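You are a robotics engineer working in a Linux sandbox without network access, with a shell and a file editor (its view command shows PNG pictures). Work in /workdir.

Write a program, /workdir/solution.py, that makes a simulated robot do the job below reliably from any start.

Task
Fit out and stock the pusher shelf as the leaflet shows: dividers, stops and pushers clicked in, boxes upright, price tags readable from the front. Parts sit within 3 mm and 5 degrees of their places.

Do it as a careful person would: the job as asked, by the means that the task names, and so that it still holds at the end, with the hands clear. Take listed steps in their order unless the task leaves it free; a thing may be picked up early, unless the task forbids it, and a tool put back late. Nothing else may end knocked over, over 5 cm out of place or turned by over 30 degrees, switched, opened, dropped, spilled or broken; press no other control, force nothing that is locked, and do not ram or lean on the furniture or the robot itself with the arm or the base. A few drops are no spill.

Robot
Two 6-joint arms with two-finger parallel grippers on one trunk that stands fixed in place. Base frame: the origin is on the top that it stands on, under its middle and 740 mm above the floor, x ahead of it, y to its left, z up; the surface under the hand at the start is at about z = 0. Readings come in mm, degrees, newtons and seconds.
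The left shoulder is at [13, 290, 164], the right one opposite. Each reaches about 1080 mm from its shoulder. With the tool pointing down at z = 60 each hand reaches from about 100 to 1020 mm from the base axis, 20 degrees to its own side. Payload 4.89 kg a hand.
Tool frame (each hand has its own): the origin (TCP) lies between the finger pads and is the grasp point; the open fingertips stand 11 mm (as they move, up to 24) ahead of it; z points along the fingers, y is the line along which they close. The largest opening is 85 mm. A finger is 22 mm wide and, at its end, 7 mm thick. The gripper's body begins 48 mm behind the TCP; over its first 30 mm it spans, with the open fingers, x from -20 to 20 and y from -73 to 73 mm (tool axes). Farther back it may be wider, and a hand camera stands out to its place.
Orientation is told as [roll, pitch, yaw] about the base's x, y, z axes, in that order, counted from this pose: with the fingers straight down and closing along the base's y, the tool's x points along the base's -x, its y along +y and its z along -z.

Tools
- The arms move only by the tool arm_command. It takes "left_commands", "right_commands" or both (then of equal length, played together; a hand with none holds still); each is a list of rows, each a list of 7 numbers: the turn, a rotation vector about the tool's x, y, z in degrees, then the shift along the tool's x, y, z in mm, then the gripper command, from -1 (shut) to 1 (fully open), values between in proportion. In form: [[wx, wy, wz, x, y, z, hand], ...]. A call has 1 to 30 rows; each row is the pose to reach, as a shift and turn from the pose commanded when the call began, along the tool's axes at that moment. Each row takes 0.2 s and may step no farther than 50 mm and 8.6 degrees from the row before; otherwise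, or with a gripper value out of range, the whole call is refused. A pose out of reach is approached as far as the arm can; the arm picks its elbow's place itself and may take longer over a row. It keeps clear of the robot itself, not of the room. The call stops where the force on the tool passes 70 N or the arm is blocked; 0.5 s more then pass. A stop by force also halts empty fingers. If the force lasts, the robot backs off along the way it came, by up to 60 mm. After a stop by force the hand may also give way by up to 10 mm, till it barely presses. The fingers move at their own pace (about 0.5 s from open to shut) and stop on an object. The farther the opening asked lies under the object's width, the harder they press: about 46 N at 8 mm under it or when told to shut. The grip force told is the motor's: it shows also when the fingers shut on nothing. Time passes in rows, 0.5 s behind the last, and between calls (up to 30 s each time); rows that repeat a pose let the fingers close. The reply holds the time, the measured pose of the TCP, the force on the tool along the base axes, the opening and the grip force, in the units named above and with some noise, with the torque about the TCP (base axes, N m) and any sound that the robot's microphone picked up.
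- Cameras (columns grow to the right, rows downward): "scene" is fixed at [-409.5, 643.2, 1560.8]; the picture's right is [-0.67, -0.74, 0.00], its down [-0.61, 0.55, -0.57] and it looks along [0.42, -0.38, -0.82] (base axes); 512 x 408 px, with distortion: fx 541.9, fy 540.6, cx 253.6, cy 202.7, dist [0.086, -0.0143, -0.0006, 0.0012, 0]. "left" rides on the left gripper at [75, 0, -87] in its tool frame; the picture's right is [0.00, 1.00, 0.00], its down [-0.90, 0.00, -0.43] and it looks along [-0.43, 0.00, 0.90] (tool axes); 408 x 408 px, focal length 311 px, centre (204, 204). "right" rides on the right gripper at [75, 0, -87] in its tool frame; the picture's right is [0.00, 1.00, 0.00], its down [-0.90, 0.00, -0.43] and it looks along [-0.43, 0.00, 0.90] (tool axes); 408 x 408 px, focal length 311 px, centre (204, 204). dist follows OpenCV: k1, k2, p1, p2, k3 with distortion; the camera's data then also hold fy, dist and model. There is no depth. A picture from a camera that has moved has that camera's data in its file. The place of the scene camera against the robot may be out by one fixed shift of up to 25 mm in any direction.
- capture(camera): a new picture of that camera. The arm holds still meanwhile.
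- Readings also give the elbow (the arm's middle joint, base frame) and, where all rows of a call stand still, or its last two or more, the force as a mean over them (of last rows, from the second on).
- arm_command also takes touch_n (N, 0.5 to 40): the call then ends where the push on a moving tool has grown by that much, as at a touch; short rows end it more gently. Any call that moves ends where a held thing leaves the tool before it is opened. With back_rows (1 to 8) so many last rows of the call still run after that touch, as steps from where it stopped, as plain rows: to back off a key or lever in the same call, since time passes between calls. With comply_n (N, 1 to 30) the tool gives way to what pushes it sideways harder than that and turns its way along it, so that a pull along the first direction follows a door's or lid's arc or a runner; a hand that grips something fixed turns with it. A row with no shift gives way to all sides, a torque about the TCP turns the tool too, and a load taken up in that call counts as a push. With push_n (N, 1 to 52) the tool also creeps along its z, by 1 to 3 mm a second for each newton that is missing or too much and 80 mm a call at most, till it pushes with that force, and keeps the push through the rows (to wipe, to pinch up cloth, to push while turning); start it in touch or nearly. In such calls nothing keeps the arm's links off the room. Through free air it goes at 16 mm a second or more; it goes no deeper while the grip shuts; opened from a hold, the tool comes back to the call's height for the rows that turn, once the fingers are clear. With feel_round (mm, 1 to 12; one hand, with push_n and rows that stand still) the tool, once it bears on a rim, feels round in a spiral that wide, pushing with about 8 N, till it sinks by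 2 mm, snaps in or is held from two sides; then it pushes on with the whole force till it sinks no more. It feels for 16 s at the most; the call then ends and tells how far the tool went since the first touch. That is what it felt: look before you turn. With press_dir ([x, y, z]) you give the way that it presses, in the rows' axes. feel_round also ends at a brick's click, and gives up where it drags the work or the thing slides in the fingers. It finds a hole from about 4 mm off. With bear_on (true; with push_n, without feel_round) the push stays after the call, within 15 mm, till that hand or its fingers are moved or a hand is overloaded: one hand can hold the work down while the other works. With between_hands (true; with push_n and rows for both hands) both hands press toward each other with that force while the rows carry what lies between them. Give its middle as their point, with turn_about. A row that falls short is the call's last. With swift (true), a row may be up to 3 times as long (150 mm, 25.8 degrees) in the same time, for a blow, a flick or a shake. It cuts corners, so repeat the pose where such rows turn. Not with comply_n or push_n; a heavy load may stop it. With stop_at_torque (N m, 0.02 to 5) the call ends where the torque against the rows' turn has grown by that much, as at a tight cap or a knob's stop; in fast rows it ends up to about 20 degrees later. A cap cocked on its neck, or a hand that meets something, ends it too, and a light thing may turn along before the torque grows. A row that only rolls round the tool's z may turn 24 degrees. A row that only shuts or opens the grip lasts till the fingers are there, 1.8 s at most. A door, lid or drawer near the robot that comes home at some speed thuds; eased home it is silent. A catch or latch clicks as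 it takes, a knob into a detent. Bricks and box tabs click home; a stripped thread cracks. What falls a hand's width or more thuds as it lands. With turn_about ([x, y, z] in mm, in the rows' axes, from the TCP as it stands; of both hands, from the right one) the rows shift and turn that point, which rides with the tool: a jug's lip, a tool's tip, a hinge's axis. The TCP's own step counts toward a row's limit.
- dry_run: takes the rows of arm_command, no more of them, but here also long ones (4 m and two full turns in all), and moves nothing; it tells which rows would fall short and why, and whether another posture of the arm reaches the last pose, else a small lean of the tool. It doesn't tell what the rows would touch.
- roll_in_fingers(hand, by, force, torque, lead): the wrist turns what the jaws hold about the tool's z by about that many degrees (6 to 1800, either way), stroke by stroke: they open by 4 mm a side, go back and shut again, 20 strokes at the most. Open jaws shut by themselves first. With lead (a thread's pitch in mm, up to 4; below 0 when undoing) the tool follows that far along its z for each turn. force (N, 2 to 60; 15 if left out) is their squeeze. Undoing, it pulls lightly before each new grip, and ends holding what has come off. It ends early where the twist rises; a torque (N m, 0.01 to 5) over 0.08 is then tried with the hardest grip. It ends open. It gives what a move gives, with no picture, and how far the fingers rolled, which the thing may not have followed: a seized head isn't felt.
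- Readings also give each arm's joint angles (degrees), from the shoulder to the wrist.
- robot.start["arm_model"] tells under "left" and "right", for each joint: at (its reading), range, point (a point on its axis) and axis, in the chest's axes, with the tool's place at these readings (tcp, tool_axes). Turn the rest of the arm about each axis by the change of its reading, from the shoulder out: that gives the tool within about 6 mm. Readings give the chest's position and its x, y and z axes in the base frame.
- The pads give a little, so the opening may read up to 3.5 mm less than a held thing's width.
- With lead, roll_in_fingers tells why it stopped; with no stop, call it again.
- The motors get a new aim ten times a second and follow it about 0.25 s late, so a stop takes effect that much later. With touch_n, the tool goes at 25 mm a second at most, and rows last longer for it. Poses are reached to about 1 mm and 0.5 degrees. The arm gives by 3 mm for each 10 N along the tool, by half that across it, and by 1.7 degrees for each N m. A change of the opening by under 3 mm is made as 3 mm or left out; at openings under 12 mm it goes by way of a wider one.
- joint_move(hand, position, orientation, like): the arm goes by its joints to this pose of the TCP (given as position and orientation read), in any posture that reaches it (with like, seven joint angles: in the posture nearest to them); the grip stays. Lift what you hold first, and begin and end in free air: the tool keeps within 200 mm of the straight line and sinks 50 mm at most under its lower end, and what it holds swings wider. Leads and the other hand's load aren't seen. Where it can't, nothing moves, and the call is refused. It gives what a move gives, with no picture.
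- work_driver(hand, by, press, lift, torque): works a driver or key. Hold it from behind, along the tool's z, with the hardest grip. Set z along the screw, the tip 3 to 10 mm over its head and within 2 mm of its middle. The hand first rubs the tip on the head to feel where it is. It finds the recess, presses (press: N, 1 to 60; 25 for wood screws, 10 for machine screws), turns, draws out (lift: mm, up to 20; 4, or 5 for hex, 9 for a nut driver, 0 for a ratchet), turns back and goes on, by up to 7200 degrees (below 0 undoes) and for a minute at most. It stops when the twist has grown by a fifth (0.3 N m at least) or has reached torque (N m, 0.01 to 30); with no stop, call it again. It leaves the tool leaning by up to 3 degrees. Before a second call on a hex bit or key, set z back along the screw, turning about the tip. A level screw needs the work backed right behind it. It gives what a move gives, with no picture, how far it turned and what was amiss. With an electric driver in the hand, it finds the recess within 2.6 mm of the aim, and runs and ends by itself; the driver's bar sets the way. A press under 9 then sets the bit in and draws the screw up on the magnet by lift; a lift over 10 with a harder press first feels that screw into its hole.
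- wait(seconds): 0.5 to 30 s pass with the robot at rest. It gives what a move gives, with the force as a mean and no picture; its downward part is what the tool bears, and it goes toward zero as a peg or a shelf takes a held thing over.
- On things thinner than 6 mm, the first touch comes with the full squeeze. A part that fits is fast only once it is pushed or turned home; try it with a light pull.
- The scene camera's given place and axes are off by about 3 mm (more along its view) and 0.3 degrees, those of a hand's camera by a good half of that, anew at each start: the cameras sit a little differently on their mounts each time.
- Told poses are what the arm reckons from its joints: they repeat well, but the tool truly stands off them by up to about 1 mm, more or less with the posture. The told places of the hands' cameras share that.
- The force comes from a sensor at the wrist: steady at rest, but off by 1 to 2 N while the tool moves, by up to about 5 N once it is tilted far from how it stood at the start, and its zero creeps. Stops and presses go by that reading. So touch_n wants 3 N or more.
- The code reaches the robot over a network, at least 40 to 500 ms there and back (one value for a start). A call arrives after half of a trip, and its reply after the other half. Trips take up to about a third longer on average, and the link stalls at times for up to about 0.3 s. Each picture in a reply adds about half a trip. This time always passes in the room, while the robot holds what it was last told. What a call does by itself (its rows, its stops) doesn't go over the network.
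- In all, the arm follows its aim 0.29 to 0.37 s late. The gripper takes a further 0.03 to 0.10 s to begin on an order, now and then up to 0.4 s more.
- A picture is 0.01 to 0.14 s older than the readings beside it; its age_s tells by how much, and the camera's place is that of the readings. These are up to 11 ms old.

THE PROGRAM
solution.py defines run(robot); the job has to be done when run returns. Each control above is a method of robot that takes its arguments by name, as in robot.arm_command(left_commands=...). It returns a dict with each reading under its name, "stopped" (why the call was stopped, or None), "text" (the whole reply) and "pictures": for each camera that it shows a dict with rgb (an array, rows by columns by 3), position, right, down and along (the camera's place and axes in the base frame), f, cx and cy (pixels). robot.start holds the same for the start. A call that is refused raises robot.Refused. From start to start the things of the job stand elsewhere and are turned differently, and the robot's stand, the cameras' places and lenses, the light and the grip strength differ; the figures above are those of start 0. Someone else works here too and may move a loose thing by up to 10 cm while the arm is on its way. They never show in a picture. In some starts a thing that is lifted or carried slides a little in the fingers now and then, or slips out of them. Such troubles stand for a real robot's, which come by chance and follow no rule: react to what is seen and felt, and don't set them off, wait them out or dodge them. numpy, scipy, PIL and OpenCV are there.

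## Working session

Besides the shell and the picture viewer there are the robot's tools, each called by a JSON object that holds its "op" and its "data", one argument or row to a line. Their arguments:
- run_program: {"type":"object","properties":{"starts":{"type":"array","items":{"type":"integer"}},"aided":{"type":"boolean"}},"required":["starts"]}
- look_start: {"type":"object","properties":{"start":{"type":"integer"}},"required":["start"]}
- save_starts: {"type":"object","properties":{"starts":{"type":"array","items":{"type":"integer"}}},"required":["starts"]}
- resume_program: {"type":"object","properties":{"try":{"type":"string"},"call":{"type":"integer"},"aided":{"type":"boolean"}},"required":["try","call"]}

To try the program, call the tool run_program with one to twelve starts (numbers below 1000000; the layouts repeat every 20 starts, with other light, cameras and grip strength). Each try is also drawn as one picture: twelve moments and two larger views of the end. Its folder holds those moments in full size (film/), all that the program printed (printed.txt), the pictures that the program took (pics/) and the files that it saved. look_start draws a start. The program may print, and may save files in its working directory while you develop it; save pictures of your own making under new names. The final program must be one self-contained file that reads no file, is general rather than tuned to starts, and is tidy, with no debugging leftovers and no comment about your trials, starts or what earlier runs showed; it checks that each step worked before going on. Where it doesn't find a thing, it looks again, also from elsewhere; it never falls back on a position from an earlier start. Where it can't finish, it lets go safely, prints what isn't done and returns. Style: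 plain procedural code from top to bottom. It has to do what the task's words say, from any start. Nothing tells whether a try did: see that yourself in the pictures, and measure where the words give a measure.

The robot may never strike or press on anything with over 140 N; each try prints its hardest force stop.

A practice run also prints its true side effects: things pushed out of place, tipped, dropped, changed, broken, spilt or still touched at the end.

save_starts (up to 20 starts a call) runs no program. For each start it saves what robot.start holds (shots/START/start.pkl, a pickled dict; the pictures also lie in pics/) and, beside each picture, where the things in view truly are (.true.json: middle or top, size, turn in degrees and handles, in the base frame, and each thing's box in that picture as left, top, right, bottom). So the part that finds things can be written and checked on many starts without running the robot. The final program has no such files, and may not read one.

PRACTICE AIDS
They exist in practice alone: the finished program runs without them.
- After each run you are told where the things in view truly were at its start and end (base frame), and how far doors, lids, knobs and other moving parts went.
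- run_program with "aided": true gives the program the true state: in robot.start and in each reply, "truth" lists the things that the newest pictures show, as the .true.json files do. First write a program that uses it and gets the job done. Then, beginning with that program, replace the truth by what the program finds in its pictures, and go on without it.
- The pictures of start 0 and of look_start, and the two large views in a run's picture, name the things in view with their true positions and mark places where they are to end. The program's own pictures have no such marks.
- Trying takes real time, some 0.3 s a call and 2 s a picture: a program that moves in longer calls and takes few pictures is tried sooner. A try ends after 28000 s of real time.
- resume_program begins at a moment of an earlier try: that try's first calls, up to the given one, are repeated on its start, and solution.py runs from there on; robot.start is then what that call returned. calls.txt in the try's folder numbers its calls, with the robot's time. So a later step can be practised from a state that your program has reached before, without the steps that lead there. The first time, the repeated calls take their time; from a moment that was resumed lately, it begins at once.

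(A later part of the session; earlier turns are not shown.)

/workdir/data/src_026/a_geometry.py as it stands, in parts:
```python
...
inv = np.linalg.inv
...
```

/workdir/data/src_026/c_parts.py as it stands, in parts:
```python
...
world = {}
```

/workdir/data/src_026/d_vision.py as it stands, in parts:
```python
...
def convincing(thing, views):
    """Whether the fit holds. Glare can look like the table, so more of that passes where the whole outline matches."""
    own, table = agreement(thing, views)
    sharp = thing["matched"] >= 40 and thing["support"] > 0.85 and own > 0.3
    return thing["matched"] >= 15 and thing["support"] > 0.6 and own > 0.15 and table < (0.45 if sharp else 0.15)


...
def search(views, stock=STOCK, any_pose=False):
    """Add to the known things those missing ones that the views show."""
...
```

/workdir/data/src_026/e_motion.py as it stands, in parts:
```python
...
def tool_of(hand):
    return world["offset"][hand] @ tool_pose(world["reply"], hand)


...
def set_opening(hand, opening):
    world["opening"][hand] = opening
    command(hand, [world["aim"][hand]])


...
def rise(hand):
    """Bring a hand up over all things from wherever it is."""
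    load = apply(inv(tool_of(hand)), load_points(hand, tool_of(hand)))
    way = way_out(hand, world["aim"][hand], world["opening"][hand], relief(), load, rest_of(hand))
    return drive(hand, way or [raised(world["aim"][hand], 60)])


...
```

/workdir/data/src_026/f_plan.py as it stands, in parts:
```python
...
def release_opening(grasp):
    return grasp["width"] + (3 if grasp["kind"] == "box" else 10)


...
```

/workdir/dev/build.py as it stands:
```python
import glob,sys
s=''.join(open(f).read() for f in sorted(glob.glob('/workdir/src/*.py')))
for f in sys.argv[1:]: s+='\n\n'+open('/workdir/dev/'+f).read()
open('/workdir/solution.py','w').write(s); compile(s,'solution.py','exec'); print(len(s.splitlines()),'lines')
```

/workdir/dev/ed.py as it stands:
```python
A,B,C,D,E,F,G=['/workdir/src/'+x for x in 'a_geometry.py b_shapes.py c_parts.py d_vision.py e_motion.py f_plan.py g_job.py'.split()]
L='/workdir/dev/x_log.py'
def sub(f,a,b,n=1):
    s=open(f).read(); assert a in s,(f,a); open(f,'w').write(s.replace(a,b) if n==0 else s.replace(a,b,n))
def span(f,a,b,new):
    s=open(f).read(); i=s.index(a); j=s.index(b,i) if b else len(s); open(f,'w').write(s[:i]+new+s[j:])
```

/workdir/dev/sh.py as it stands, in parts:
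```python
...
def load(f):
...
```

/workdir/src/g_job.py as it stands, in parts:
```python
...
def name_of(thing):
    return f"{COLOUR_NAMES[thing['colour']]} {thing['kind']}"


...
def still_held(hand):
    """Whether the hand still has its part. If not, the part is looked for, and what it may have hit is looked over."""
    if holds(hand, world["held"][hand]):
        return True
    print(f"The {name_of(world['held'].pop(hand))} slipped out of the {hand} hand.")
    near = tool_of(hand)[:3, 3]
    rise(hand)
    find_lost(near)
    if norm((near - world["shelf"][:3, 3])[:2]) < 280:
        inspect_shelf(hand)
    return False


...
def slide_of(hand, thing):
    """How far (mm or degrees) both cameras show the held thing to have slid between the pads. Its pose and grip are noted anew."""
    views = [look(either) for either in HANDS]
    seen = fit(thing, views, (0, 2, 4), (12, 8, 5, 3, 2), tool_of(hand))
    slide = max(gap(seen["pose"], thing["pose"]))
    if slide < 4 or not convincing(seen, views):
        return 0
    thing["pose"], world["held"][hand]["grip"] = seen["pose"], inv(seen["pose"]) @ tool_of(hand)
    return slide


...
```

View /workdir/view/a.png

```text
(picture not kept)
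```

```bash
cd /workdir; cat src/d_vision.py
```

```text
# ---------------------------------------------------------------- pictures

GRID_CORNER, GRID_STEP, GRID_SIZE, LEVELS = np.array([-40.0, -760.0]), 4.0, (205, 380), np.arange(0.0, 127.0, 6.0)


def camera_of(view):
    return world["offset"][view["hand"]] @ view["told"] @ world["mount"][view["hand"]]


def tool_in(view):
    return world["offset"][view["hand"]] @ view["told"] @ inv(CAMERA_MOUNT)


def project(view, points, camera=None):
    local = apply(inv(camera_of(view) if camera is None else camera), points)
    return local[..., :2] / np.maximum(local[..., 2:], 5) * view["focal"] + view["centre"]


def sample(image, pixels, smooth=False):
    pixels = np.asarray(pixels, np.float32)
    rows = pixels.reshape(len(pixels), -1, 2)
    values = cv2.remap(image, rows, None, cv2.INTER_CUBIC if smooth else cv2.INTER_NEAREST)
    return values.reshape(pixels.shape[:-1] + image.shape[2:])


def cover(view, pose, solids, grow=0):
    """The pixels that these bodies cover, as a mask."""
    mask = np.zeros(view["rgb"].shape[:2], np.uint8)
    camera = camera_of(view)
    for body in solids:
        pixels = np.clip(project(view, apply(pose, body["corners"]), camera), -4000, 4000)
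        cv2.fillConvexPoly(mask, cv2.convexHull(np.round(pixels * 8).astype(np.int32)), 1, shift=3)
    kernel = np.ones((2 * abs(grow) + 1,) * 2, np.uint8)
    return (cv2.dilate(mask, kernel) if grow >= 0 else cv2.erode(mask, kernel)) > 0


def cover_of(view, thing, grow=0):
    return cover(view, thing["pose"], PARTS[thing["kind"]]["solids"], grow)


def robot_cover(view, reply):
    """The pixels in which the robot itself may show."""
    height, width = view["rgb"].shape[:2]
    pixels = np.dstack(np.meshgrid(np.arange(1.5, width, 4), np.arange(1.5, height, 4)))
    rays = unit(np.dstack([(pixels - view["centre"]) / view["focal"], np.ones(pixels.shape[:2])]))
    capsules = TRUNK[:1]
    for hand in HANDS:
        arm = arm_capsules(hand, np.delete(reply[hand + "_joint angles"], 2))
        capsules += arm[:5] if hand == view["hand"] else arm
    hidden = np.zeros(rays.shape[:2], bool)
    for start, end, radius in capsules if view["hand"] not in world["held"] else ():
        centres = apply(inv(view["told"]), np.linspace(start, end, int(norm(end - start) / 25) + 2))
        along = rays @ centres.T
        hidden |= ((along > 0) & ((centres ** 2).sum(1) - along ** 2 < (radius + 12) ** 2)).any(-1)
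    hidden = cv2.resize(hidden.astype(np.uint8), (width, height), interpolation=cv2.INTER_NEAREST) > 0
    for hand in HANDS:
        tool, shape = world["offset"][hand] @ tool_pose(reply, hand), hand_shape(round(reply[hand + "_opening"]))
        if hand == view["hand"]:
            hidden |= cover(view, tool, shape["seen"], 5)
        elif apply(inv(camera_of(view)), hand_points(tool, OPEN))[:, 2].min() > 20:
            hidden |= cover(view, tool, shape["solids"], 4)
    return hidden


def view_from(hand, picture, reply):
    told = frame(picture["position"])
    told[:3, :3] = Rotation.from_matrix(np.column_stack([picture["right"], picture["down"], picture["along"]])).as_matrix()
    view = {"hand": hand, "told": told, "focal": picture["f"], "centre": np.array([picture["cx"], picture["cy"]]) - 0.5,
            "rgb": np.asarray(picture["rgb"])}
    view["robot"] = robot_cover(view, reply)
    return view


def flatten(view, image, z):
    """The image laid on the table's grid, as if all that it shows lay at height z."""
    to_camera = inv(camera_of(view))[:3] @ np.array(
        [[0, GRID_STEP, GRID_CORNER[0]], [GRID_STEP, 0, GRID_CORNER[1]], [0, 0, z], [0, 0, 1]])
    lens = np.array([[view["focal"], 0, view["centre"][0]], [0, view["focal"], view["centre"][1]], [0, 0, 1]])
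    flat = cv2.warpPerspective(image.astype(np.float32), lens @ to_camera, GRID_SIZE[::-1], flags=cv2.WARP_INVERSE_MAP | 1)
    return flat * (to_camera[2, 0] * np.arange(GRID_SIZE[1]) + to_camera[2, 1] * np.arange(GRID_SIZE[0])[:, None] > -to_camera[2, 2])


def table_spots(view):
    """Where each pixel's ray meets z = 0."""
    height, width = view["rgb"].shape[:2]
    camera = camera_of(view)
    pixels = np.dstack(np.meshgrid(np.arange(width), np.arange(height)))
    rays = np.dstack([(pixels - view["centre"]) / view["focal"], np.ones((height, width))]) @ camera[:3, :3].T
    return camera[:2, 3] - rays[..., :2] * camera[2, 3] / np.minimum(rays[..., 2:], -0.01)


def learn_table_colour(hand, views):
    """Colours are judged against the table, which is what most of these pictures show."""
    pixels = []
    for view in views:
        x, y = table_spots(view).transpose(2, 0, 1)
        pixels.append(view["rgb"][~view["robot"] & (x > 0) & (x < 500) & (abs(y) < 540)])
    logs = np.log(np.vstack(pixels)[::7] + 8.0)
    tint = logs[:, [0, 2]] - logs[:, 1:2]
    centre = np.median(tint, axis=0)
    for width in (0.12, 0.08, 0.06, 0.06):
        near = norm(tint - centre, axis=1) < width
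        centre = tint[near].mean(0)
    world["table colour"][hand] = np.median(logs[near], axis=0)


def read_colours(view):
    """Name each pixel's colour, and keep an image in which edges of hue and of brightness count alike.

    The shelf's own grey counts neither as white nor as black.
    """
    table = world["table colour"][view["hand"]]
    rgb = cv2.GaussianBlur(view["rgb"].astype(np.float32), (0, 0), 0.7) + 8
    red, green, blue = (np.log(rgb) - table).transpose(2, 0, 1)
    warm, cold = red - green - 0.11, blue - green - 0.12
    hue, strength = np.degrees(np.arctan2(cold, warm)), np.hypot(warm, cold)
    grey = 1 + (0.11 * warm + 0.12 * cold) / 0.0265
    label = np.where(grey > 0.42 + 0.4 * np.clip(green, -0.3, 0.3), WHITE, TABLE).astype(np.uint8)
    label[green < 0.37 * np.clip(grey, -1, 0.9) - 0.65] = BLACK
    label[(strength > 0.26) & (hue > -45) & (hue < 30)] = RED
    label[(strength > 0.3) & (hue > -93) & (hue <= -45)] = ORANGE
    label[(strength > 0.45) & (hue > -150) & (hue <= -93)] = GREEN
    label[(strength > 0.2) & ((hue > 100) | (hue < -170))] = BLUE
    bare = cv2.morphologyEx(np.uint8((label == TABLE) & (strength < 0.33)), cv2.MORPH_OPEN, np.ones((5, 5), np.uint8))
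    label[(label == TABLE) & (bare == 0)] = MIXED
    label[view["robot"]] = UNKNOWN
    if "table" in world:
        on_table = sample(world["table"], ((table_spots(view) - GRID_CORNER) / GRID_STEP)[..., ::-1]) > 0
        label[~on_table & np.isin(label, (TABLE, WHITE, BLACK, MIXED))] = UNKNOWN
    level = (rgb / np.exp(table)).astype(np.float32)
    view["label"], view["shades"] = label, level @ np.float32([[0.3, 1.5, 0], [0.5, -1.5, -1.5], [0.2, 0, 1.5]])
    shelf, light = cover(view, world["shelf"], SHELF), view["shades"][..., 0]
    if np.sum(shelf & (label == WHITE)) > 500:
        tone = np.percentile(light[shelf & (label == WHITE)], 40)
        label[shelf & np.isin(label, (WHITE, BLACK)) & (light > 0.45 * tone) & (light < 1.2 * tone)] = MIXED


def seen_as_table(views, z):
    return np.max([flatten(view, cv2.erode(np.uint8(view["label"] == TABLE), None), z) for view in views], axis=0)


def learn_table_outline(views):
    bare = cv2.morphologyEx(np.uint8(seen_as_table(views, 0) > 0.5), cv2.MORPH_OPEN, np.ones((5, 5), np.uint8))
    _, regions, stats, _ = cv2.connectedComponentsWithStats(bare)
    wide = np.flatnonzero(stats[1:, cv2.CC_STAT_AREA] > 0.1 * stats[1:, cv2.CC_STAT_AREA].max()) + 1
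    world["table"] = cv2.fillConvexPoly(np.zeros_like(bare), cv2.convexHull(cv2.findNonZero(np.uint8(np.isin(regions, wide)))), 1)
    world["far edge"] = GRID_CORNER[0] + GRID_STEP * np.flatnonzero(world["table"].any(1))[-1]
    for view in views:
        read_colours(view)


def sweep(volume, cells, points):
    """The mean of a volume over the points, for each of the cells taken as their origin."""
    steps = np.round(points / (GRID_STEP, GRID_STEP, LEVELS[1])).astype(int)
    rows = np.clip(cells[:, :1] + steps[:, 0], 0, GRID_SIZE[0] - 1)
    columns = np.clip(cells[:, 1:] + steps[:, 1], 0, GRID_SIZE[1] - 1)
    return volume[np.clip(steps[:, 2], 0, len(volume) - 1), rows, columns].mean(1)


def cells_within(low, high):
    low, high = ((np.array(corner) - GRID_CORNER) // GRID_STEP for corner in (low, high))
    return np.array(list(itertools.product(range(int(low[0]), int(high[0])), range(int(low[1]), int(high[1])))))


# ---------------------------------------------------------------- shelf and leaflet

def rectangle_rim(x, y, half_x, half_y, step):
    """Points round a level rectangle, and the inward direction at each."""
    points, inward = [], []
    for axis, half, length in ((0, half_x, half_y), (1, half_y, half_x)):
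        along = np.linspace(-length, length, int(2 * length / step) + 3)[1:-1]
        for side in (-1, 1):
            points += [np.insert([t, 0], axis, side * half) + (x, y, 0) for t in along]
            inward += [-side * np.eye(3)[axis]] * len(along)
    return np.array(points), np.array(inward)


def find_footprint(views, half, z, low, high):
    """The pose of the rectangle of this size that has bare table round it and none in it."""
    bare = seen_as_table(views, z)[None]
    rim, inward = rectangle_rim(0, 0, *half, 14)
    outer = np.vstack([rim - 5 * inward, rim - 10 * inward])
    inner = np.vstack([rim + 2 * inward, rim + 8 * inward, rim / 2])
    cells, best = cells_within(low, high), (-np.inf,)
    for yaw in np.arange(-30, 30.1, 1.5):
        turn = frame(turn=(0, 0, yaw))
        scores = sweep(bare, cells, apply(turn, outer)) - 3 * sweep(bare, cells, apply(turn, inner))
        best = max(best, (scores.max(), yaw, *(cells[scores.argmax()] * GRID_STEP + GRID_CORNER)))
    return frame((*best[2:], z), (0, 0, best[1])) if best[0] > 0.15 else None


def peak(values, offsets, weights):
    """For each row, the offset of its best local top, to a fraction of a step, and that top's height."""
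    before, here, after = values[:, :-2], values[:, 1:-1], values[:, 2:]
    ranks = np.where((here >= before) & (here > after), here * weights[..., 1:-1], 0)
    rows, top = np.arange(len(values)), ranks.argmax(1)
    a, b, c = before[rows, top], here[rows, top], after[rows, top]
    fraction = np.clip(0.5 * (a - c) / np.minimum(a - 2 * b + c, -1e-6), -1, 1)
    return offsets[top + 1] + fraction * (offsets[1] - offsets[0]), ranks[rows, top]


def across(view, points, tangents, outward):
    """The pixels of edge points and the unit vectors that cross the edge there toward outward."""
    pixels = project(view, points)
    normals = unit((project(view, points + 0.1 * tangents) - pixels)[:, ::-1] * (1, -1))
    return pixels, normals * np.sign(((project(view, points + 0.1 * outward) - pixels) * normals).sum(1))[:, None]


def fit_shelf(hand, views, shelf):
    """Fit the shelf's pose and the camera's seat on the hand to the pockets' rims. Tells the share that matched."""
    rims = [rectangle_rim(*pocket, 5) for pocket in POCKETS]
    points, inward = (np.vstack(column) for column in zip(*rims))
    narrow = np.concatenate([[pocket[3] < 5] * len(rim[0]) for pocket, rim in zip(POCKETS, rims)])

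    def misses(change):
        pose, mount = shelf @ frame(change[:3], (0, 0, change[3])), frame(change[4:7], change[7:])
        return np.concatenate([((project(view, apply(pose, spots), view["told"] @ mount) - pixels) * normals).sum(1)
                               for view, spots, pixels, normals in matches] + [change[2:3] * 6, change[4:7] * (0.5, 0.5, 0.1), change[7:] * 5])

    change = np.zeros(10)
    for reach in (7, 5, 4, 3, 2, 2, 1.5):
        pose, world["mount"][hand] = shelf @ frame(change[:3], (0, 0, change[3])), frame(change[4:7], change[7:])
        matches, expected = [], 1
        for view in views:
            rim, into = apply(pose, points), inward @ pose[:3, :3].T
            pixels, normals = across(view, rim, np.cross(into, UP), into)
            wall = ((project(view, rim - 5 * UP) - pixels) * normals).sum(1)
            offsets = np.arange(-reach - 0.75, reach + 0.8, 0.25)
            light = sample(view["shades"][..., 0], pixels[:, None] + normals[:, None] * offsets[:, None], True)
            rise = (light[:, 4:] - light[:, :-4]) * np.where((wall > 0) | narrow, -1, 1)[:, None]
            shift, height = peak(rise, offsets[2:-2], np.ones(len(offsets) - 4))
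            usable = ((wall > 3) | (wall < -1)) & (sample(view["label"], pixels[:, None] + [(-7, -7), (7, 7)]) != UNKNOWN).all(1)
            good = usable & (height > 0.03)
            matches.append((view, points[good], (pixels + normals * shift[:, None])[good], normals[good]))
            expected += usable.sum()
        result = least_squares(misses, change, loss="soft_l1", f_scale=0.3)
        change = result.x
    world["mount"][hand] = frame(change[4:7], change[7:])
    return shelf @ frame(change[:3], (0, 0, change[3])), np.sum(abs(result.fun[:-7]) < 0.6) / expected


def read_lane_colours(view):
    """The goods' colours from left to right in the leaflet's view from above, or None."""
    across_face, up_face = np.meshgrid(np.arange(-75.0, -205.0, -1), np.arange(10.0, 95.0))
    face = np.dstack([-97 + up_face * 0.454, across_face, up_face * 0.891])
    label = sample(view["label"], project(view, apply(world["leaflet"], face)))
    places = {colour: np.nonzero(label == colour)[1] for colour in (RED, BLUE, GREEN)}
    if min(len(found) for found in places.values()) < 40:
        return None
    order = sorted(places, key=lambda colour: np.median(places[colour]))
    steps = np.diff([np.median(places[colour]) for colour in order])
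    return order if 0.6 < steps[0] / max(steps[1], 1) < 1.6 else None


# ---------------------------------------------------------------- parts

def loose_things():
    return [thing for thing in world["things"] if not thing["place"]]


def middle_of(thing):
    return apply(thing["pose"], PARTS[thing["kind"]]["middle"])


def points_of(thing):
    return apply(thing["pose"], PARTS[thing["kind"]]["points"])


def overlap(first, second):
    """Whether two things can't both be where they are thought to be."""
    return any(depth_in(PARTS[a["kind"]]["solids"], apply(inv(a["pose"]), points_of(b)[::5])).max() > 4
               for a, b in ((first, second), (second, first)))


def shows(view, thing):
    """Whether a fair part of the thing lies in the picture and isn't behind the robot."""
    probes = apply(thing["pose"], PARTS[thing["kind"]]["probes"])
    return np.mean(sample(view["label"], project(view, probes)) != UNKNOWN) > 0.3


def outline_matches(view, thing, reach, beside):
    """Match the thing's outline to edges at which its colour ends, but not in the mask of like things beside it.

    Gives the matched points of the part, their pixels and edge normals, and how many could have matched.
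    """
    marks, pose, colour = PARTS[thing["kind"]]["marks"], thing["pose"], thing["colour"]
    facing = np.einsum("nkd,nd->nk", marks[:, 2:], apply(inv(pose), camera_of(view)[:3, 3]) - marks[:, 0]) > 0
    marks = marks[facing[:, 0] != facing[:, 1]]
    turned = marks @ pose[:3, :3].T
< truncated lines 292-306 >
...ls[good], clear.sum()


def fit(thing, views, free=(0, 1, 5), reaches=(8, 6, 4, 3, 2), axes=None):
    """A copy of the thing, moved along the free axes (x, y, z, then the turns) till its outline matches the views."""
    like = [other for other in world["things"] if other["place"] and other["colour"] == thing["colour"] and other is not thing]
    thing, free = dict(thing), list(free)
    views = [(view, explained(view, like)) for view in views if shows(view, thing)]
    thing["matched"], thing["support"] = 0, 0.0
    for reach in reaches if views else ():
        matches = [(view, *outline_matches(view, thing, reach, beside)) for view, beside in views]
        anchor = frame(middle_of(thing))
        anchor[:3, :3] = np.eye(3) if axes is None else axes[:3, :3]

        def moved(change):
            full = np.zeros(6)
            full[free] = change
            return anchor @ frame(full[:3], full[3:]) @ inv(anchor) @ thing["pose"]

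        def misses(change):
            pose = moved(change)
            return np.concatenate([((project(view, apply(pose, points)) - pixels) * normals).sum(1)
                                   for view, points, pixels, normals, _ in matches])

        start = misses(np.zeros(len(free)))
        slopes = np.column_stack([misses(step * 0.1) - start for step in np.eye(len(free))]) / 0.1
        change = np.zeros(len(free))
        for scale in (reach, reach / 2, reach / 4, reach / 4):
            weighted = slopes.T / (1 + ((start + slopes @ change) / scale) ** 2)
            change = -np.linalg.solve(weighted @ slopes + 0.05 * np.eye(len(free)), weighted @ start)
        thing["pose"] = moved(change)
        thing["matched"] = int(np.sum(abs(start + slopes @ change) < 1.2))
        thing["support"] = thing["matched"] / max(sum(match[-1] for match in matches), 12)
    return thing


def refit(thing, views):
    """The thing fitted anew. A flat part that lies is tried end for end as well, since its outline is much the same either way."""
    flat, middle = thing["kind"] in ("stop", "divider") and thing["pose"][2, 2] < 0.5, frame(middle_of(thing))
    poses = [middle @ frame(turn=(0, 0, yaw)) @ inv(middle) @ thing["pose"] for yaw in (0, 180)[:1 + flat]]
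    return max((fit({**thing, "pose": pose}, views, reaches=(8, 5, 3, 2)) for pose in poses), key=lambda fitted: fitted["matched"])


def explained(view, things):
    mask = np.zeros(view["label"].shape, bool)
    for thing in things:
        mask |= cover_of(view, thing, 2)
    return mask


def evidence(view, colour):
    """Per pixel: for a new thing of this colour (1), against it (-2) or neither, and whether the pixel counts."""
    label, things = view["label"], world["things"]
    own = (label == colour) & ~explained(view, [thing for thing in things if thing["colour"] == colour or not thing["place"]])
    if colour in (WHITE, BLACK):
        bare = [block((x - a, x + a), (y - b, y + b), (-POCKET_DEPTH, 0)) for x, y, a, b in POCKETS] + SHELF[1:] * (colour == WHITE)
        own &= ~cover(view, world["shelf"], bare, 1)
    counts = (own | (label != UNKNOWN) & ~explained(view, things)) & ~cover(view, world["leaflet"], LEAFLET, 6)
    return counts * (own - 2.0 * (label == TABLE)), counts


def worth(thing, views, clues):
    """The area of its colour that the thing would explain, less the table it would hide, summed over the views."""
    total = 0.0
    for view, (clue, _) in zip(views, clues):
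        scale = norm(middle_of(thing) - view["told"][:3, 3]) / view["focal"]
        total += clue[cover_of(view, thing)].sum() * scale ** 2
    return total


def agreement(thing, views):
    """The shares of the thing's picture that have its colour and that show the table."""
    shiny = PARTS["pusher"]["solids"][-1:] if thing["kind"] == "pusher" else []
    labels = np.concatenate([view["label"][cover_of(view, thing, -1) & ~cover(view, thing["pose"], shiny)] for view in views])
    labels = labels[labels != UNKNOWN]
    return (np.mean(labels == thing["colour"]), np.mean(labels == TABLE)) if len(labels) > 60 else (0.0, 0.0)


def convincing(thing, views):
    """Whether the fit holds. Glare can look like the table, so more of that passes where the whole outline matches."""
    own, table = agreement(thing, views)
    sharp = thing["matched"] >= 40 and thing["support"] > 0.85 and own > 0.3
    return thing["matched"] >= 15 and thing["support"] > 0.6 and own > 0.15 and table < (0.45 if sharp else 0.15)


def colour_volume(views, clues):
    """For each level over the table's grid, how much the views agree that the colour may be there."""
    volume = np.array([sum(flatten(view, clue, z) for view, (clue, _) in zip(views, clues))
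                       / (0.5 + sum(flatten(view, counts, z) for view, (_, counts) in zip(views, clues))) for z in LEVELS])
    return np.array([(cv2.dilate(level, None) * 2 + level) / 3 for level in volume], np.float32)


def resting_poses(kind, volume):
    """The resting poses in which such a part best fills the volume, the best first."""
    likely = cv2.dilate(np.uint8(volume[1:7].max(0) > 0.3), np.ones((5, 5), np.uint8)) & world.get("table", 1)
    cells = np.argwhere(likely)
    spots = cells * GRID_STEP + GRID_CORNER
    on_shelf = (abs(apply(inv(world["shelf"]), np.pad(spots, ((0, 0), (0, 1))))[:, :2]) < (114, 126)).all(1)
    shape, found = PARTS[kind], []
    for rest, (base, chosen) in itertools.product(shape["rests"], ((0, ~on_shelf), (SHELF_TOP, on_shelf))):
        if not chosen.any():
            continue
        rest = frame((0, 0, base) - apply(rest, shape["middle"]) * (1, 1, 0)) @ rest
        turns = [frame(turn=(0, 0, yaw)) @ rest for yaw in range(0, 360, 4 if kind == "divider" else 10)]
        scores = np.array([sweep(volume, cells[chosen], apply(turn, shape["probes"])) for turn in turns])
        for _ in range(12):
            turn, cell = np.unravel_index(scores.argmax(), scores.shape)
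            if scores[turn, cell] < 0.12:
                break
            found.append((scores[turn, cell], frame((*spots[chosen][cell], 0)) @ turns[turn]))
            apart = np.abs((np.arange(len(turns)) - turn) * 360 / len(turns))
            alike = np.minimum(apart, 360 - apart) < 35 if kind == "pusher" else np.minimum(apart % 180, -apart % 180) < 35
            if kind in ("divider", "stop") and rest[2, 2] < 0.9:
                alike = np.minimum(apart, 360 - apart) < 35
            scores[np.ix_(alike, norm(spots[chosen] - spots[chosen][cell], axis=1) < (30 if kind == "divider" else 18))] = -1
    return [pose for _, pose in sorted(found, key=lambda entry: -entry[0])]


def leaning_poses(kind, volume):
    """Poses of any attitude in which such a part best fills the volume, by climbing from random ones."""
    shape, random = PARTS[kind], np.random.default_rng(0)
    probes, corner, step = shape["probes"] - shape["middle"], (*GRID_CORNER, 0), (GRID_STEP, GRID_STEP, LEVELS[1])
    volume = volume.transpose(1, 2, 0)
    cells = np.argwhere((volume > max(0.25, 0.6 * volume.max())) & (world["table"][..., None] > 0))
    if not len(cells):
        return []

    def scores(middles, turns):
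        points = middles[:, None] + probes @ turns.as_matrix().transpose(0, 2, 1)
        return map_coordinates(volume, ((points - corner) / step).T, order=1, cval=-0.3).mean(0)

    middles, turns = random.choice(cells, 30000) * step + corner, Rotation.random(30000, random_state=0)
    found = []
    for seed in np.argsort(-scores(middles, turns))[:60]:
        middle, turn = middles[seed], turns[int(seed)]
        for spread in (6, 5, 4, 3, 2, 2, 1):
            steps = np.vstack([np.zeros(6), random.normal(0, spread, (80, 6))])
            near = middle + steps[:, :3], Rotation.from_rotvec(steps[:, 3:] / 25) * turn
            values = scores(*near)
            middle, turn = near[0][values.argmax()], near[1][int(values.argmax())]
        found.append((values.max(), frame(middle, turn.as_rotvec(degrees=True))))
    poses = []
    for _, pose in sorted(found, key=lambda entry: -entry[0]):
        if all(max(np.divide(gap(pose, other), (10, 15))) > 1 for other in poses):
            poses.append(pose)
    flips = [pose @ frame(turn=180 * axis) for pose in poses[:3] for axis in np.eye(3) if len(shape["alike"]) < 4]
    return [pose @ frame(-shape["middle"]) for pose in poses[:14] + flips]


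def missing(kind, colour):
    count = next(count for *sort, count in STOCK if sort == [kind, colour])
    return count - sum((thing["kind"], thing["colour"]) == (kind, colour) for thing in world["things"] + list(world["held"].values()))


def candidates(kind, colour, views, clues, any_pose):
    """The convincing fits of such a part to the views: resting ones, and with any_pose also leaning ones."""
    volume = colour_volume(views, clues)
    new = {"kind": kind, "colour": colour, "place": None}
    fitted = [fit({**new, "pose": pose}, views) for pose in resting_poses(kind, volume)[:10 + 8 * missing(kind, colour)]]
    if any_pose:
        poses = [thing["pose"] for thing in sorted(fitted, key=lambda thing: -thing["matched"])[:4]] + leaning_poses(kind, volume)
        leaning = [fit({**new, "pose": pose, "leaning": True}, views, range(6), (10, 8, 6, 5, 4, 3, 2)) for pose in poses]
        fitted += [thing for thing in leaning if points_of(thing)[:, 2].min() > -3]
    clicked = [thing for thing in world["things"] if thing["place"] and thing["kind"] not in PRINT_SIZE]
    return [thing for thing in fitted if convincing(thing, views) and not any(overlap(thing, other) for other in clicked)]


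def search(views, stock=STOCK, any_pose=False):
    """Add to the known things those missing ones that the views show."""
    for kind, colour, _ in stock:
        wanted = None
        while 0 < missing(kind, colour) != wanted:
            wanted = missing(kind, colour)
            clues = [evidence(view, colour) for view in views]
            fitted = [(thing, worth(thing, views, clues)) for thing in candidates(kind, colour, views, clues, any_pose)]
            fitted.sort(key=lambda entry: -entry[1] * entry[0]["support"] ** 2 * (0.85 if entry[0].get("leaning") else 1))
            for thing, value in fitted:
                if missing(kind, colour) and worth(thing, views, clues) > max(0.6 * value, 100):
                    world["things"].append({**thing, "glimpsed": sum(shows(view, thing) for view in views) < 2})
                    clues = [evidence(view, colour) for view in views]


def face_points(thing, xs, ys, z):
    return apply(thing["pose"], np.dstack([*np.meshgrid(xs, ys, indexing="ij"), np.full((len(xs), len(ys)), z)]))


def in_plain_view(view, thing, points):
    """Whether these points of the thing lie in the picture, behind neither the robot nor another thing."""
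    camera, points = camera_of(view)[:3, 3], points[::4, ::4].reshape(-1, 3)
    rays = points[:, None] + unit(camera - points)[:, None] * np.arange(4, 160, 2.5)[:, None]
    near = [other for other in world["things"] if other is not thing and norm(middle_of(other) - middle_of(thing)) < 180]
    return ((sample(view["label"], project(view, points)) != UNKNOWN).all()
            and all(depth_in(PARTS[other["kind"]]["solids"], apply(inv(other["pose"]), rays)).max() < 0 for other in near))


def face_reading(thing, turn, view):
    """How much a view speaks for a tag's label or a box's stripe lying as it would after this turn."""
    tag, turned = thing["kind"] == "tag", {**thing, "pose": thing["pose"] @ turn}
    xs, ys = np.arange(-9.5, 9.6, 0.5) * (1 if tag else 0.15), np.arange(-20.0, 20.1, 0.5)
    score = 0.0
    for z, sign in ((2 * PARTS[thing["kind"]]["middle"][2], 1), (0, -1)):
        points = face_points(turned, xs, ys, z)
        sight = camera_of(view)[:3, 3] - points.mean((0, 1))
        facing = sign * unit(sight) @ turned["pose"][:3, 2]
        if facing < 0.2 or not in_plain_view(view, thing, points):
            continue
        weight, pixels = facing * (200 / norm(sight)) ** 2, project(view, points)
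        pale = np.mean(sample(view["label"], pixels) != thing["colour"])
        score += weight * sign * (2 * pale - 1)
        if tag and sign > 0 and pale > 0.6:
            light = sample(view["shades"][..., 0], pixels, True)
            ink = np.clip(1 - light / np.percentile(light, 90), 0, 1) ** 2 + 1e-6
            name_line, price = (np.average(xs, weights=ink[:, columns].sum(1)) for columns in (abs(ys) > 13, abs(ys) < 11))
            score += weight * np.clip((name_line - price) / 6, -1, 1)
    return score


def orient(thing, views):
    """Of the poses in which a tag or a box has the same outline, choose the one that its print shows."""
    shape = PARTS[thing["kind"]]
    if len(shape["alike"]) > len(shape["twins"]):
        scores = [sum(face_reading(thing, turn, view) for view in views) + 0.05 * (k == 0) for k, turn in enumerate(shape["alike"])]
        thing["pose"] = thing["pose"] @ shape["alike"][np.argmax(scores)]


def print_offset(thing, view):
    """By how much (x, y, turn) the stripe on a box or the label on a tag lies off the thing's pose; None if it isn't there."""
    xs, ys = np.arange(-22, 22.1, 0.25), np.arange(-36, 36.1, 0.25)
    pixels = project(view, face_points(thing, xs, ys, 2 * PARTS[thing["kind"]]["middle"][2]))
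    pale = sample(np.float32(view["label"] != thing["colour"]), pixels, True) > 0.5
    if thing["kind"] == "box":
        white = sample(np.float32(view["rgb"].min(2)), pixels, True)
        beside = np.maximum(np.roll(white, 22, 0), np.roll(white, -22, 0))
        pale = white - beside > 4 + 0.35 * np.maximum(np.percentile(white[:, 100:-100], 93) - beside, 0)
    count, patches, stats, _ = cv2.connectedComponentsWithStats(np.uint8(pale), connectivity=4)
    for patch in range(1, count):
        rows, columns = np.nonzero(patches == patch)
        points = np.column_stack([xs[rows], ys[columns]])
        if len(points) > 1000 and (abs(points).max(0) < (xs[-1], ys[-1])).all():
            spreads, axes = np.linalg.eigh(np.cov(points.T))
            if (abs(np.sqrt(12 * spreads) - PRINT_SIZE[thing["kind"]]) < 4.5).all() and abs(points[:, 0].mean()) < 12:
                return *points.mean(0), np.degrees(np.arctan(-axes[0, 1] / axes[1, 1]))
    return None


def seen_by_print(thing, views):
    """A copy of an upright tag or box, moved to where the print on its top shows; None if most views that face it show none."""
    top = face_points(thing, np.linspace(-11, 11, 9), np.linspace(-25, 25, 21), 2 * PARTS[thing["kind"]]["middle"][2])
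    offsets = [print_offset(thing, view) for view in views
               if unit(camera_of(view)[:3, 3] - top[4, 10])[2] > 0.7 and in_plain_view(view, thing, top)]
    read = [offset for offset in offsets if offset is not None]
    if 2 * len(read) < len(offsets):
        return None
    x, y, turn = np.mean(read or [(0, 0, 0)], axis=0)
    seen = {**thing, "pose": thing["pose"] @ frame((x, y, 0), (0, 0, turn))}
    orient(seen, views)
    return seen
```

```bash
cd /workdir; python3 - <<'E'
exec(open('/workdir/dev/ed.py').read())
sub(G,'''    if slide < 4 or not convincing(seen, views):''','''    if slide < 4 or seen["matched"] < 30 or not convincing(seen, views):''')
sub(G,'''    print(f"The {name_of(world['held'].pop(hand))} slipped out of the {hand} hand.")
    near = tool_of(hand)[:3, 3]
    rise(hand)''','''    held, near = world["held"].pop(hand), tool_of(hand)[:3, 3]
    print(f"The {name_of(held)} slipped out of the {hand} hand.")
    set_opening(hand, release_opening(held))
    rise(hand)''')
E
cat > dev/t43.py <<'E'
import re,glob,os,numpy as np,pickle,sys
out=[]
for d in sorted(sum((glob.glob(f'runs/{r}*') for r in sys.argv[1:]),[])):
    log=open(d+'/log.txt').read().split('\n'); mv=open(d+'/moves.txt').read().split('\n')
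    W=pickle.load(open(glob.glob(d+'/001_survey.pkl')[0],'rb'))[0]
    place=None
    for i,l in enumerate(log):
        m=re.search(r'FILL box \w+ \((.*?), (.*?), 0\)',l)
        if m: place=(float(m[1]),float(m[2]))
        elif 'FILL' in l: place=None
        m=re.search(r'take (\w+)>shelf \w+ box .* w(\d+) open\d+ tilt \d+->(\d+)',l)
        if m: hand,w,tilt=m[1],int(m[2]),int(m[3])
        m=re.match(r'\[\d+s c(\d+)\]\s+lower (\S+)',l)
        if m and place and 'sits' in log[i+1] and ' box 1 [' in log[i+1] and tilt==0:
            c=int(m[1]); P=[]
            for k in (c-2,c-1,c):
                p=np.array(eval(re.search(r'-> (\[.*?\])',mv[k])[1])+[1.])
                P.append((np.linalg.inv(W['shelf'])@W['offset'][hand]@p)[:2]-place)
            s=np.array(re.search(r'box 1 \[(.*?)\]',log[i+1])[1].split(),float)[:2]
            R=re.search(r'-> \[.*?\] (\[.*?\])',mv[c-1])[1]
            out.append((w,*P[0],*P[1],*P[2],*s,float(m[2])))
            if np.hypot(*s)>1.5: print(d[5:],c,w,place,np.round(P,1).tolist(),s,m[2],R)
o=np.array(out)
for w in (30,56):
    x=o[o[:,0]==w]; print(w,len(x),'std',x[:,1:].std(0).round(2),'mean',x[:,1:].mean(0).round(2))
    print('  abs seen',abs(x[:,7:9]).mean(0).round(2),'corr',[np.corrcoef(abs(x[:,3+k]),abs(x[:,7+k]))[0,1].round(2) for k in (0,1)], np.percentile(np.hypot(x[:,7],x[:,8]),[50,90,99,100]))
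E
python3 dev/t43.py 025 026
```

```text
025_start43 354 30 (-27.0, 0.0) [[0.3, -0.3], [0.5, -0.0], [0.5, -0.0]] [-0.2  1.7] 0.1 [0.0, 0.3, 90.1]
025_start46 490 56 (6.0, 0.0) [[-0.6, 0.1], [-0.6, 0.3], [-0.6, 0.2]] [-1.5  0.4] 6.0 [0.3, 0.3, 0.2]
025_start51 469 56 (6.0, -72.0) [[-0.1, -0.5], [0.3, -0.2], [0.3, -0.3]] [-1.4  0.6] -0.0 [0.3, 0.1, -180.0]
026_start45 746 30 (-27.0, 0.0) [[-1.0, 0.6], [-0.9, 0.8], [-0.9, 0.8]] [ 1.1 -1.1] 0.0 [-0.2, 0.0, 90.2]
026_start56 833 56 (6.0, 0.0) [[-0.3, -0.4], [0.4, -0.3], [0.4, -0.3]] [-0.7 -1.5] 2.8 [-0.3, 0.2, 0.2]
026_start60 358 56 (6.0, 72.0) [[-0.2, -1.2], [0.4, 0.2], [0.4, 0.2]] [-1.8 -0. ] 0.2 [0.0, 0.1, 179.9]
026_start62 342 30 (-27.0, 72.0) [[-0.3, 0.3], [-0.2, 0.4], [-0.2, 0.4]] [-1.9 -0.7] 0.4 [-0.5, 0.0, -90.3]
026_start67 607 56 (6.0, 72.0) [[0.5, -0.5], [0.6, -0.6], [0.6, -0.6]] [ 0.2 -1.6] 0.5 [-0.2, -0.1, 0.0]
30 62 std [0.4  0.4  0.32 0.38 0.33 0.38 0.64 0.53 0.98] mean [ 0.19  0.03  0.27  0.09  0.22  0.07 -0.08  0.33  0.3 ]
  abs seen [0.53 0.54] corr [np.float64(0.17), np.float64(-0.02)] [0.80622577 1.26048551 1.83384162 2.02484567]
56 58 std [0.43 0.34 0.41 0.34 0.41 0.32 0.64 0.6  1.36] mean [ 0.12 -0.04  0.15  0.05  0.14  0.01 -0.22 -0.25  0.59]
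  abs seen [0.52 0.53] corr [np.float64(0.03), np.float64(0.04)] [0.81542345 1.39605724 1.71751789 1.8       ]
```

```bash
cd /workdir && python3 dev/build.py && wc -l solution.py && ls runs 2>/dev/null | tail -3; ls
```

```text
1897 lines
1897 solution.py
029_start55
029_start6
029_start60
data
dev
montage.py
pics
runs
shots
solution.py
src
start0
view
```

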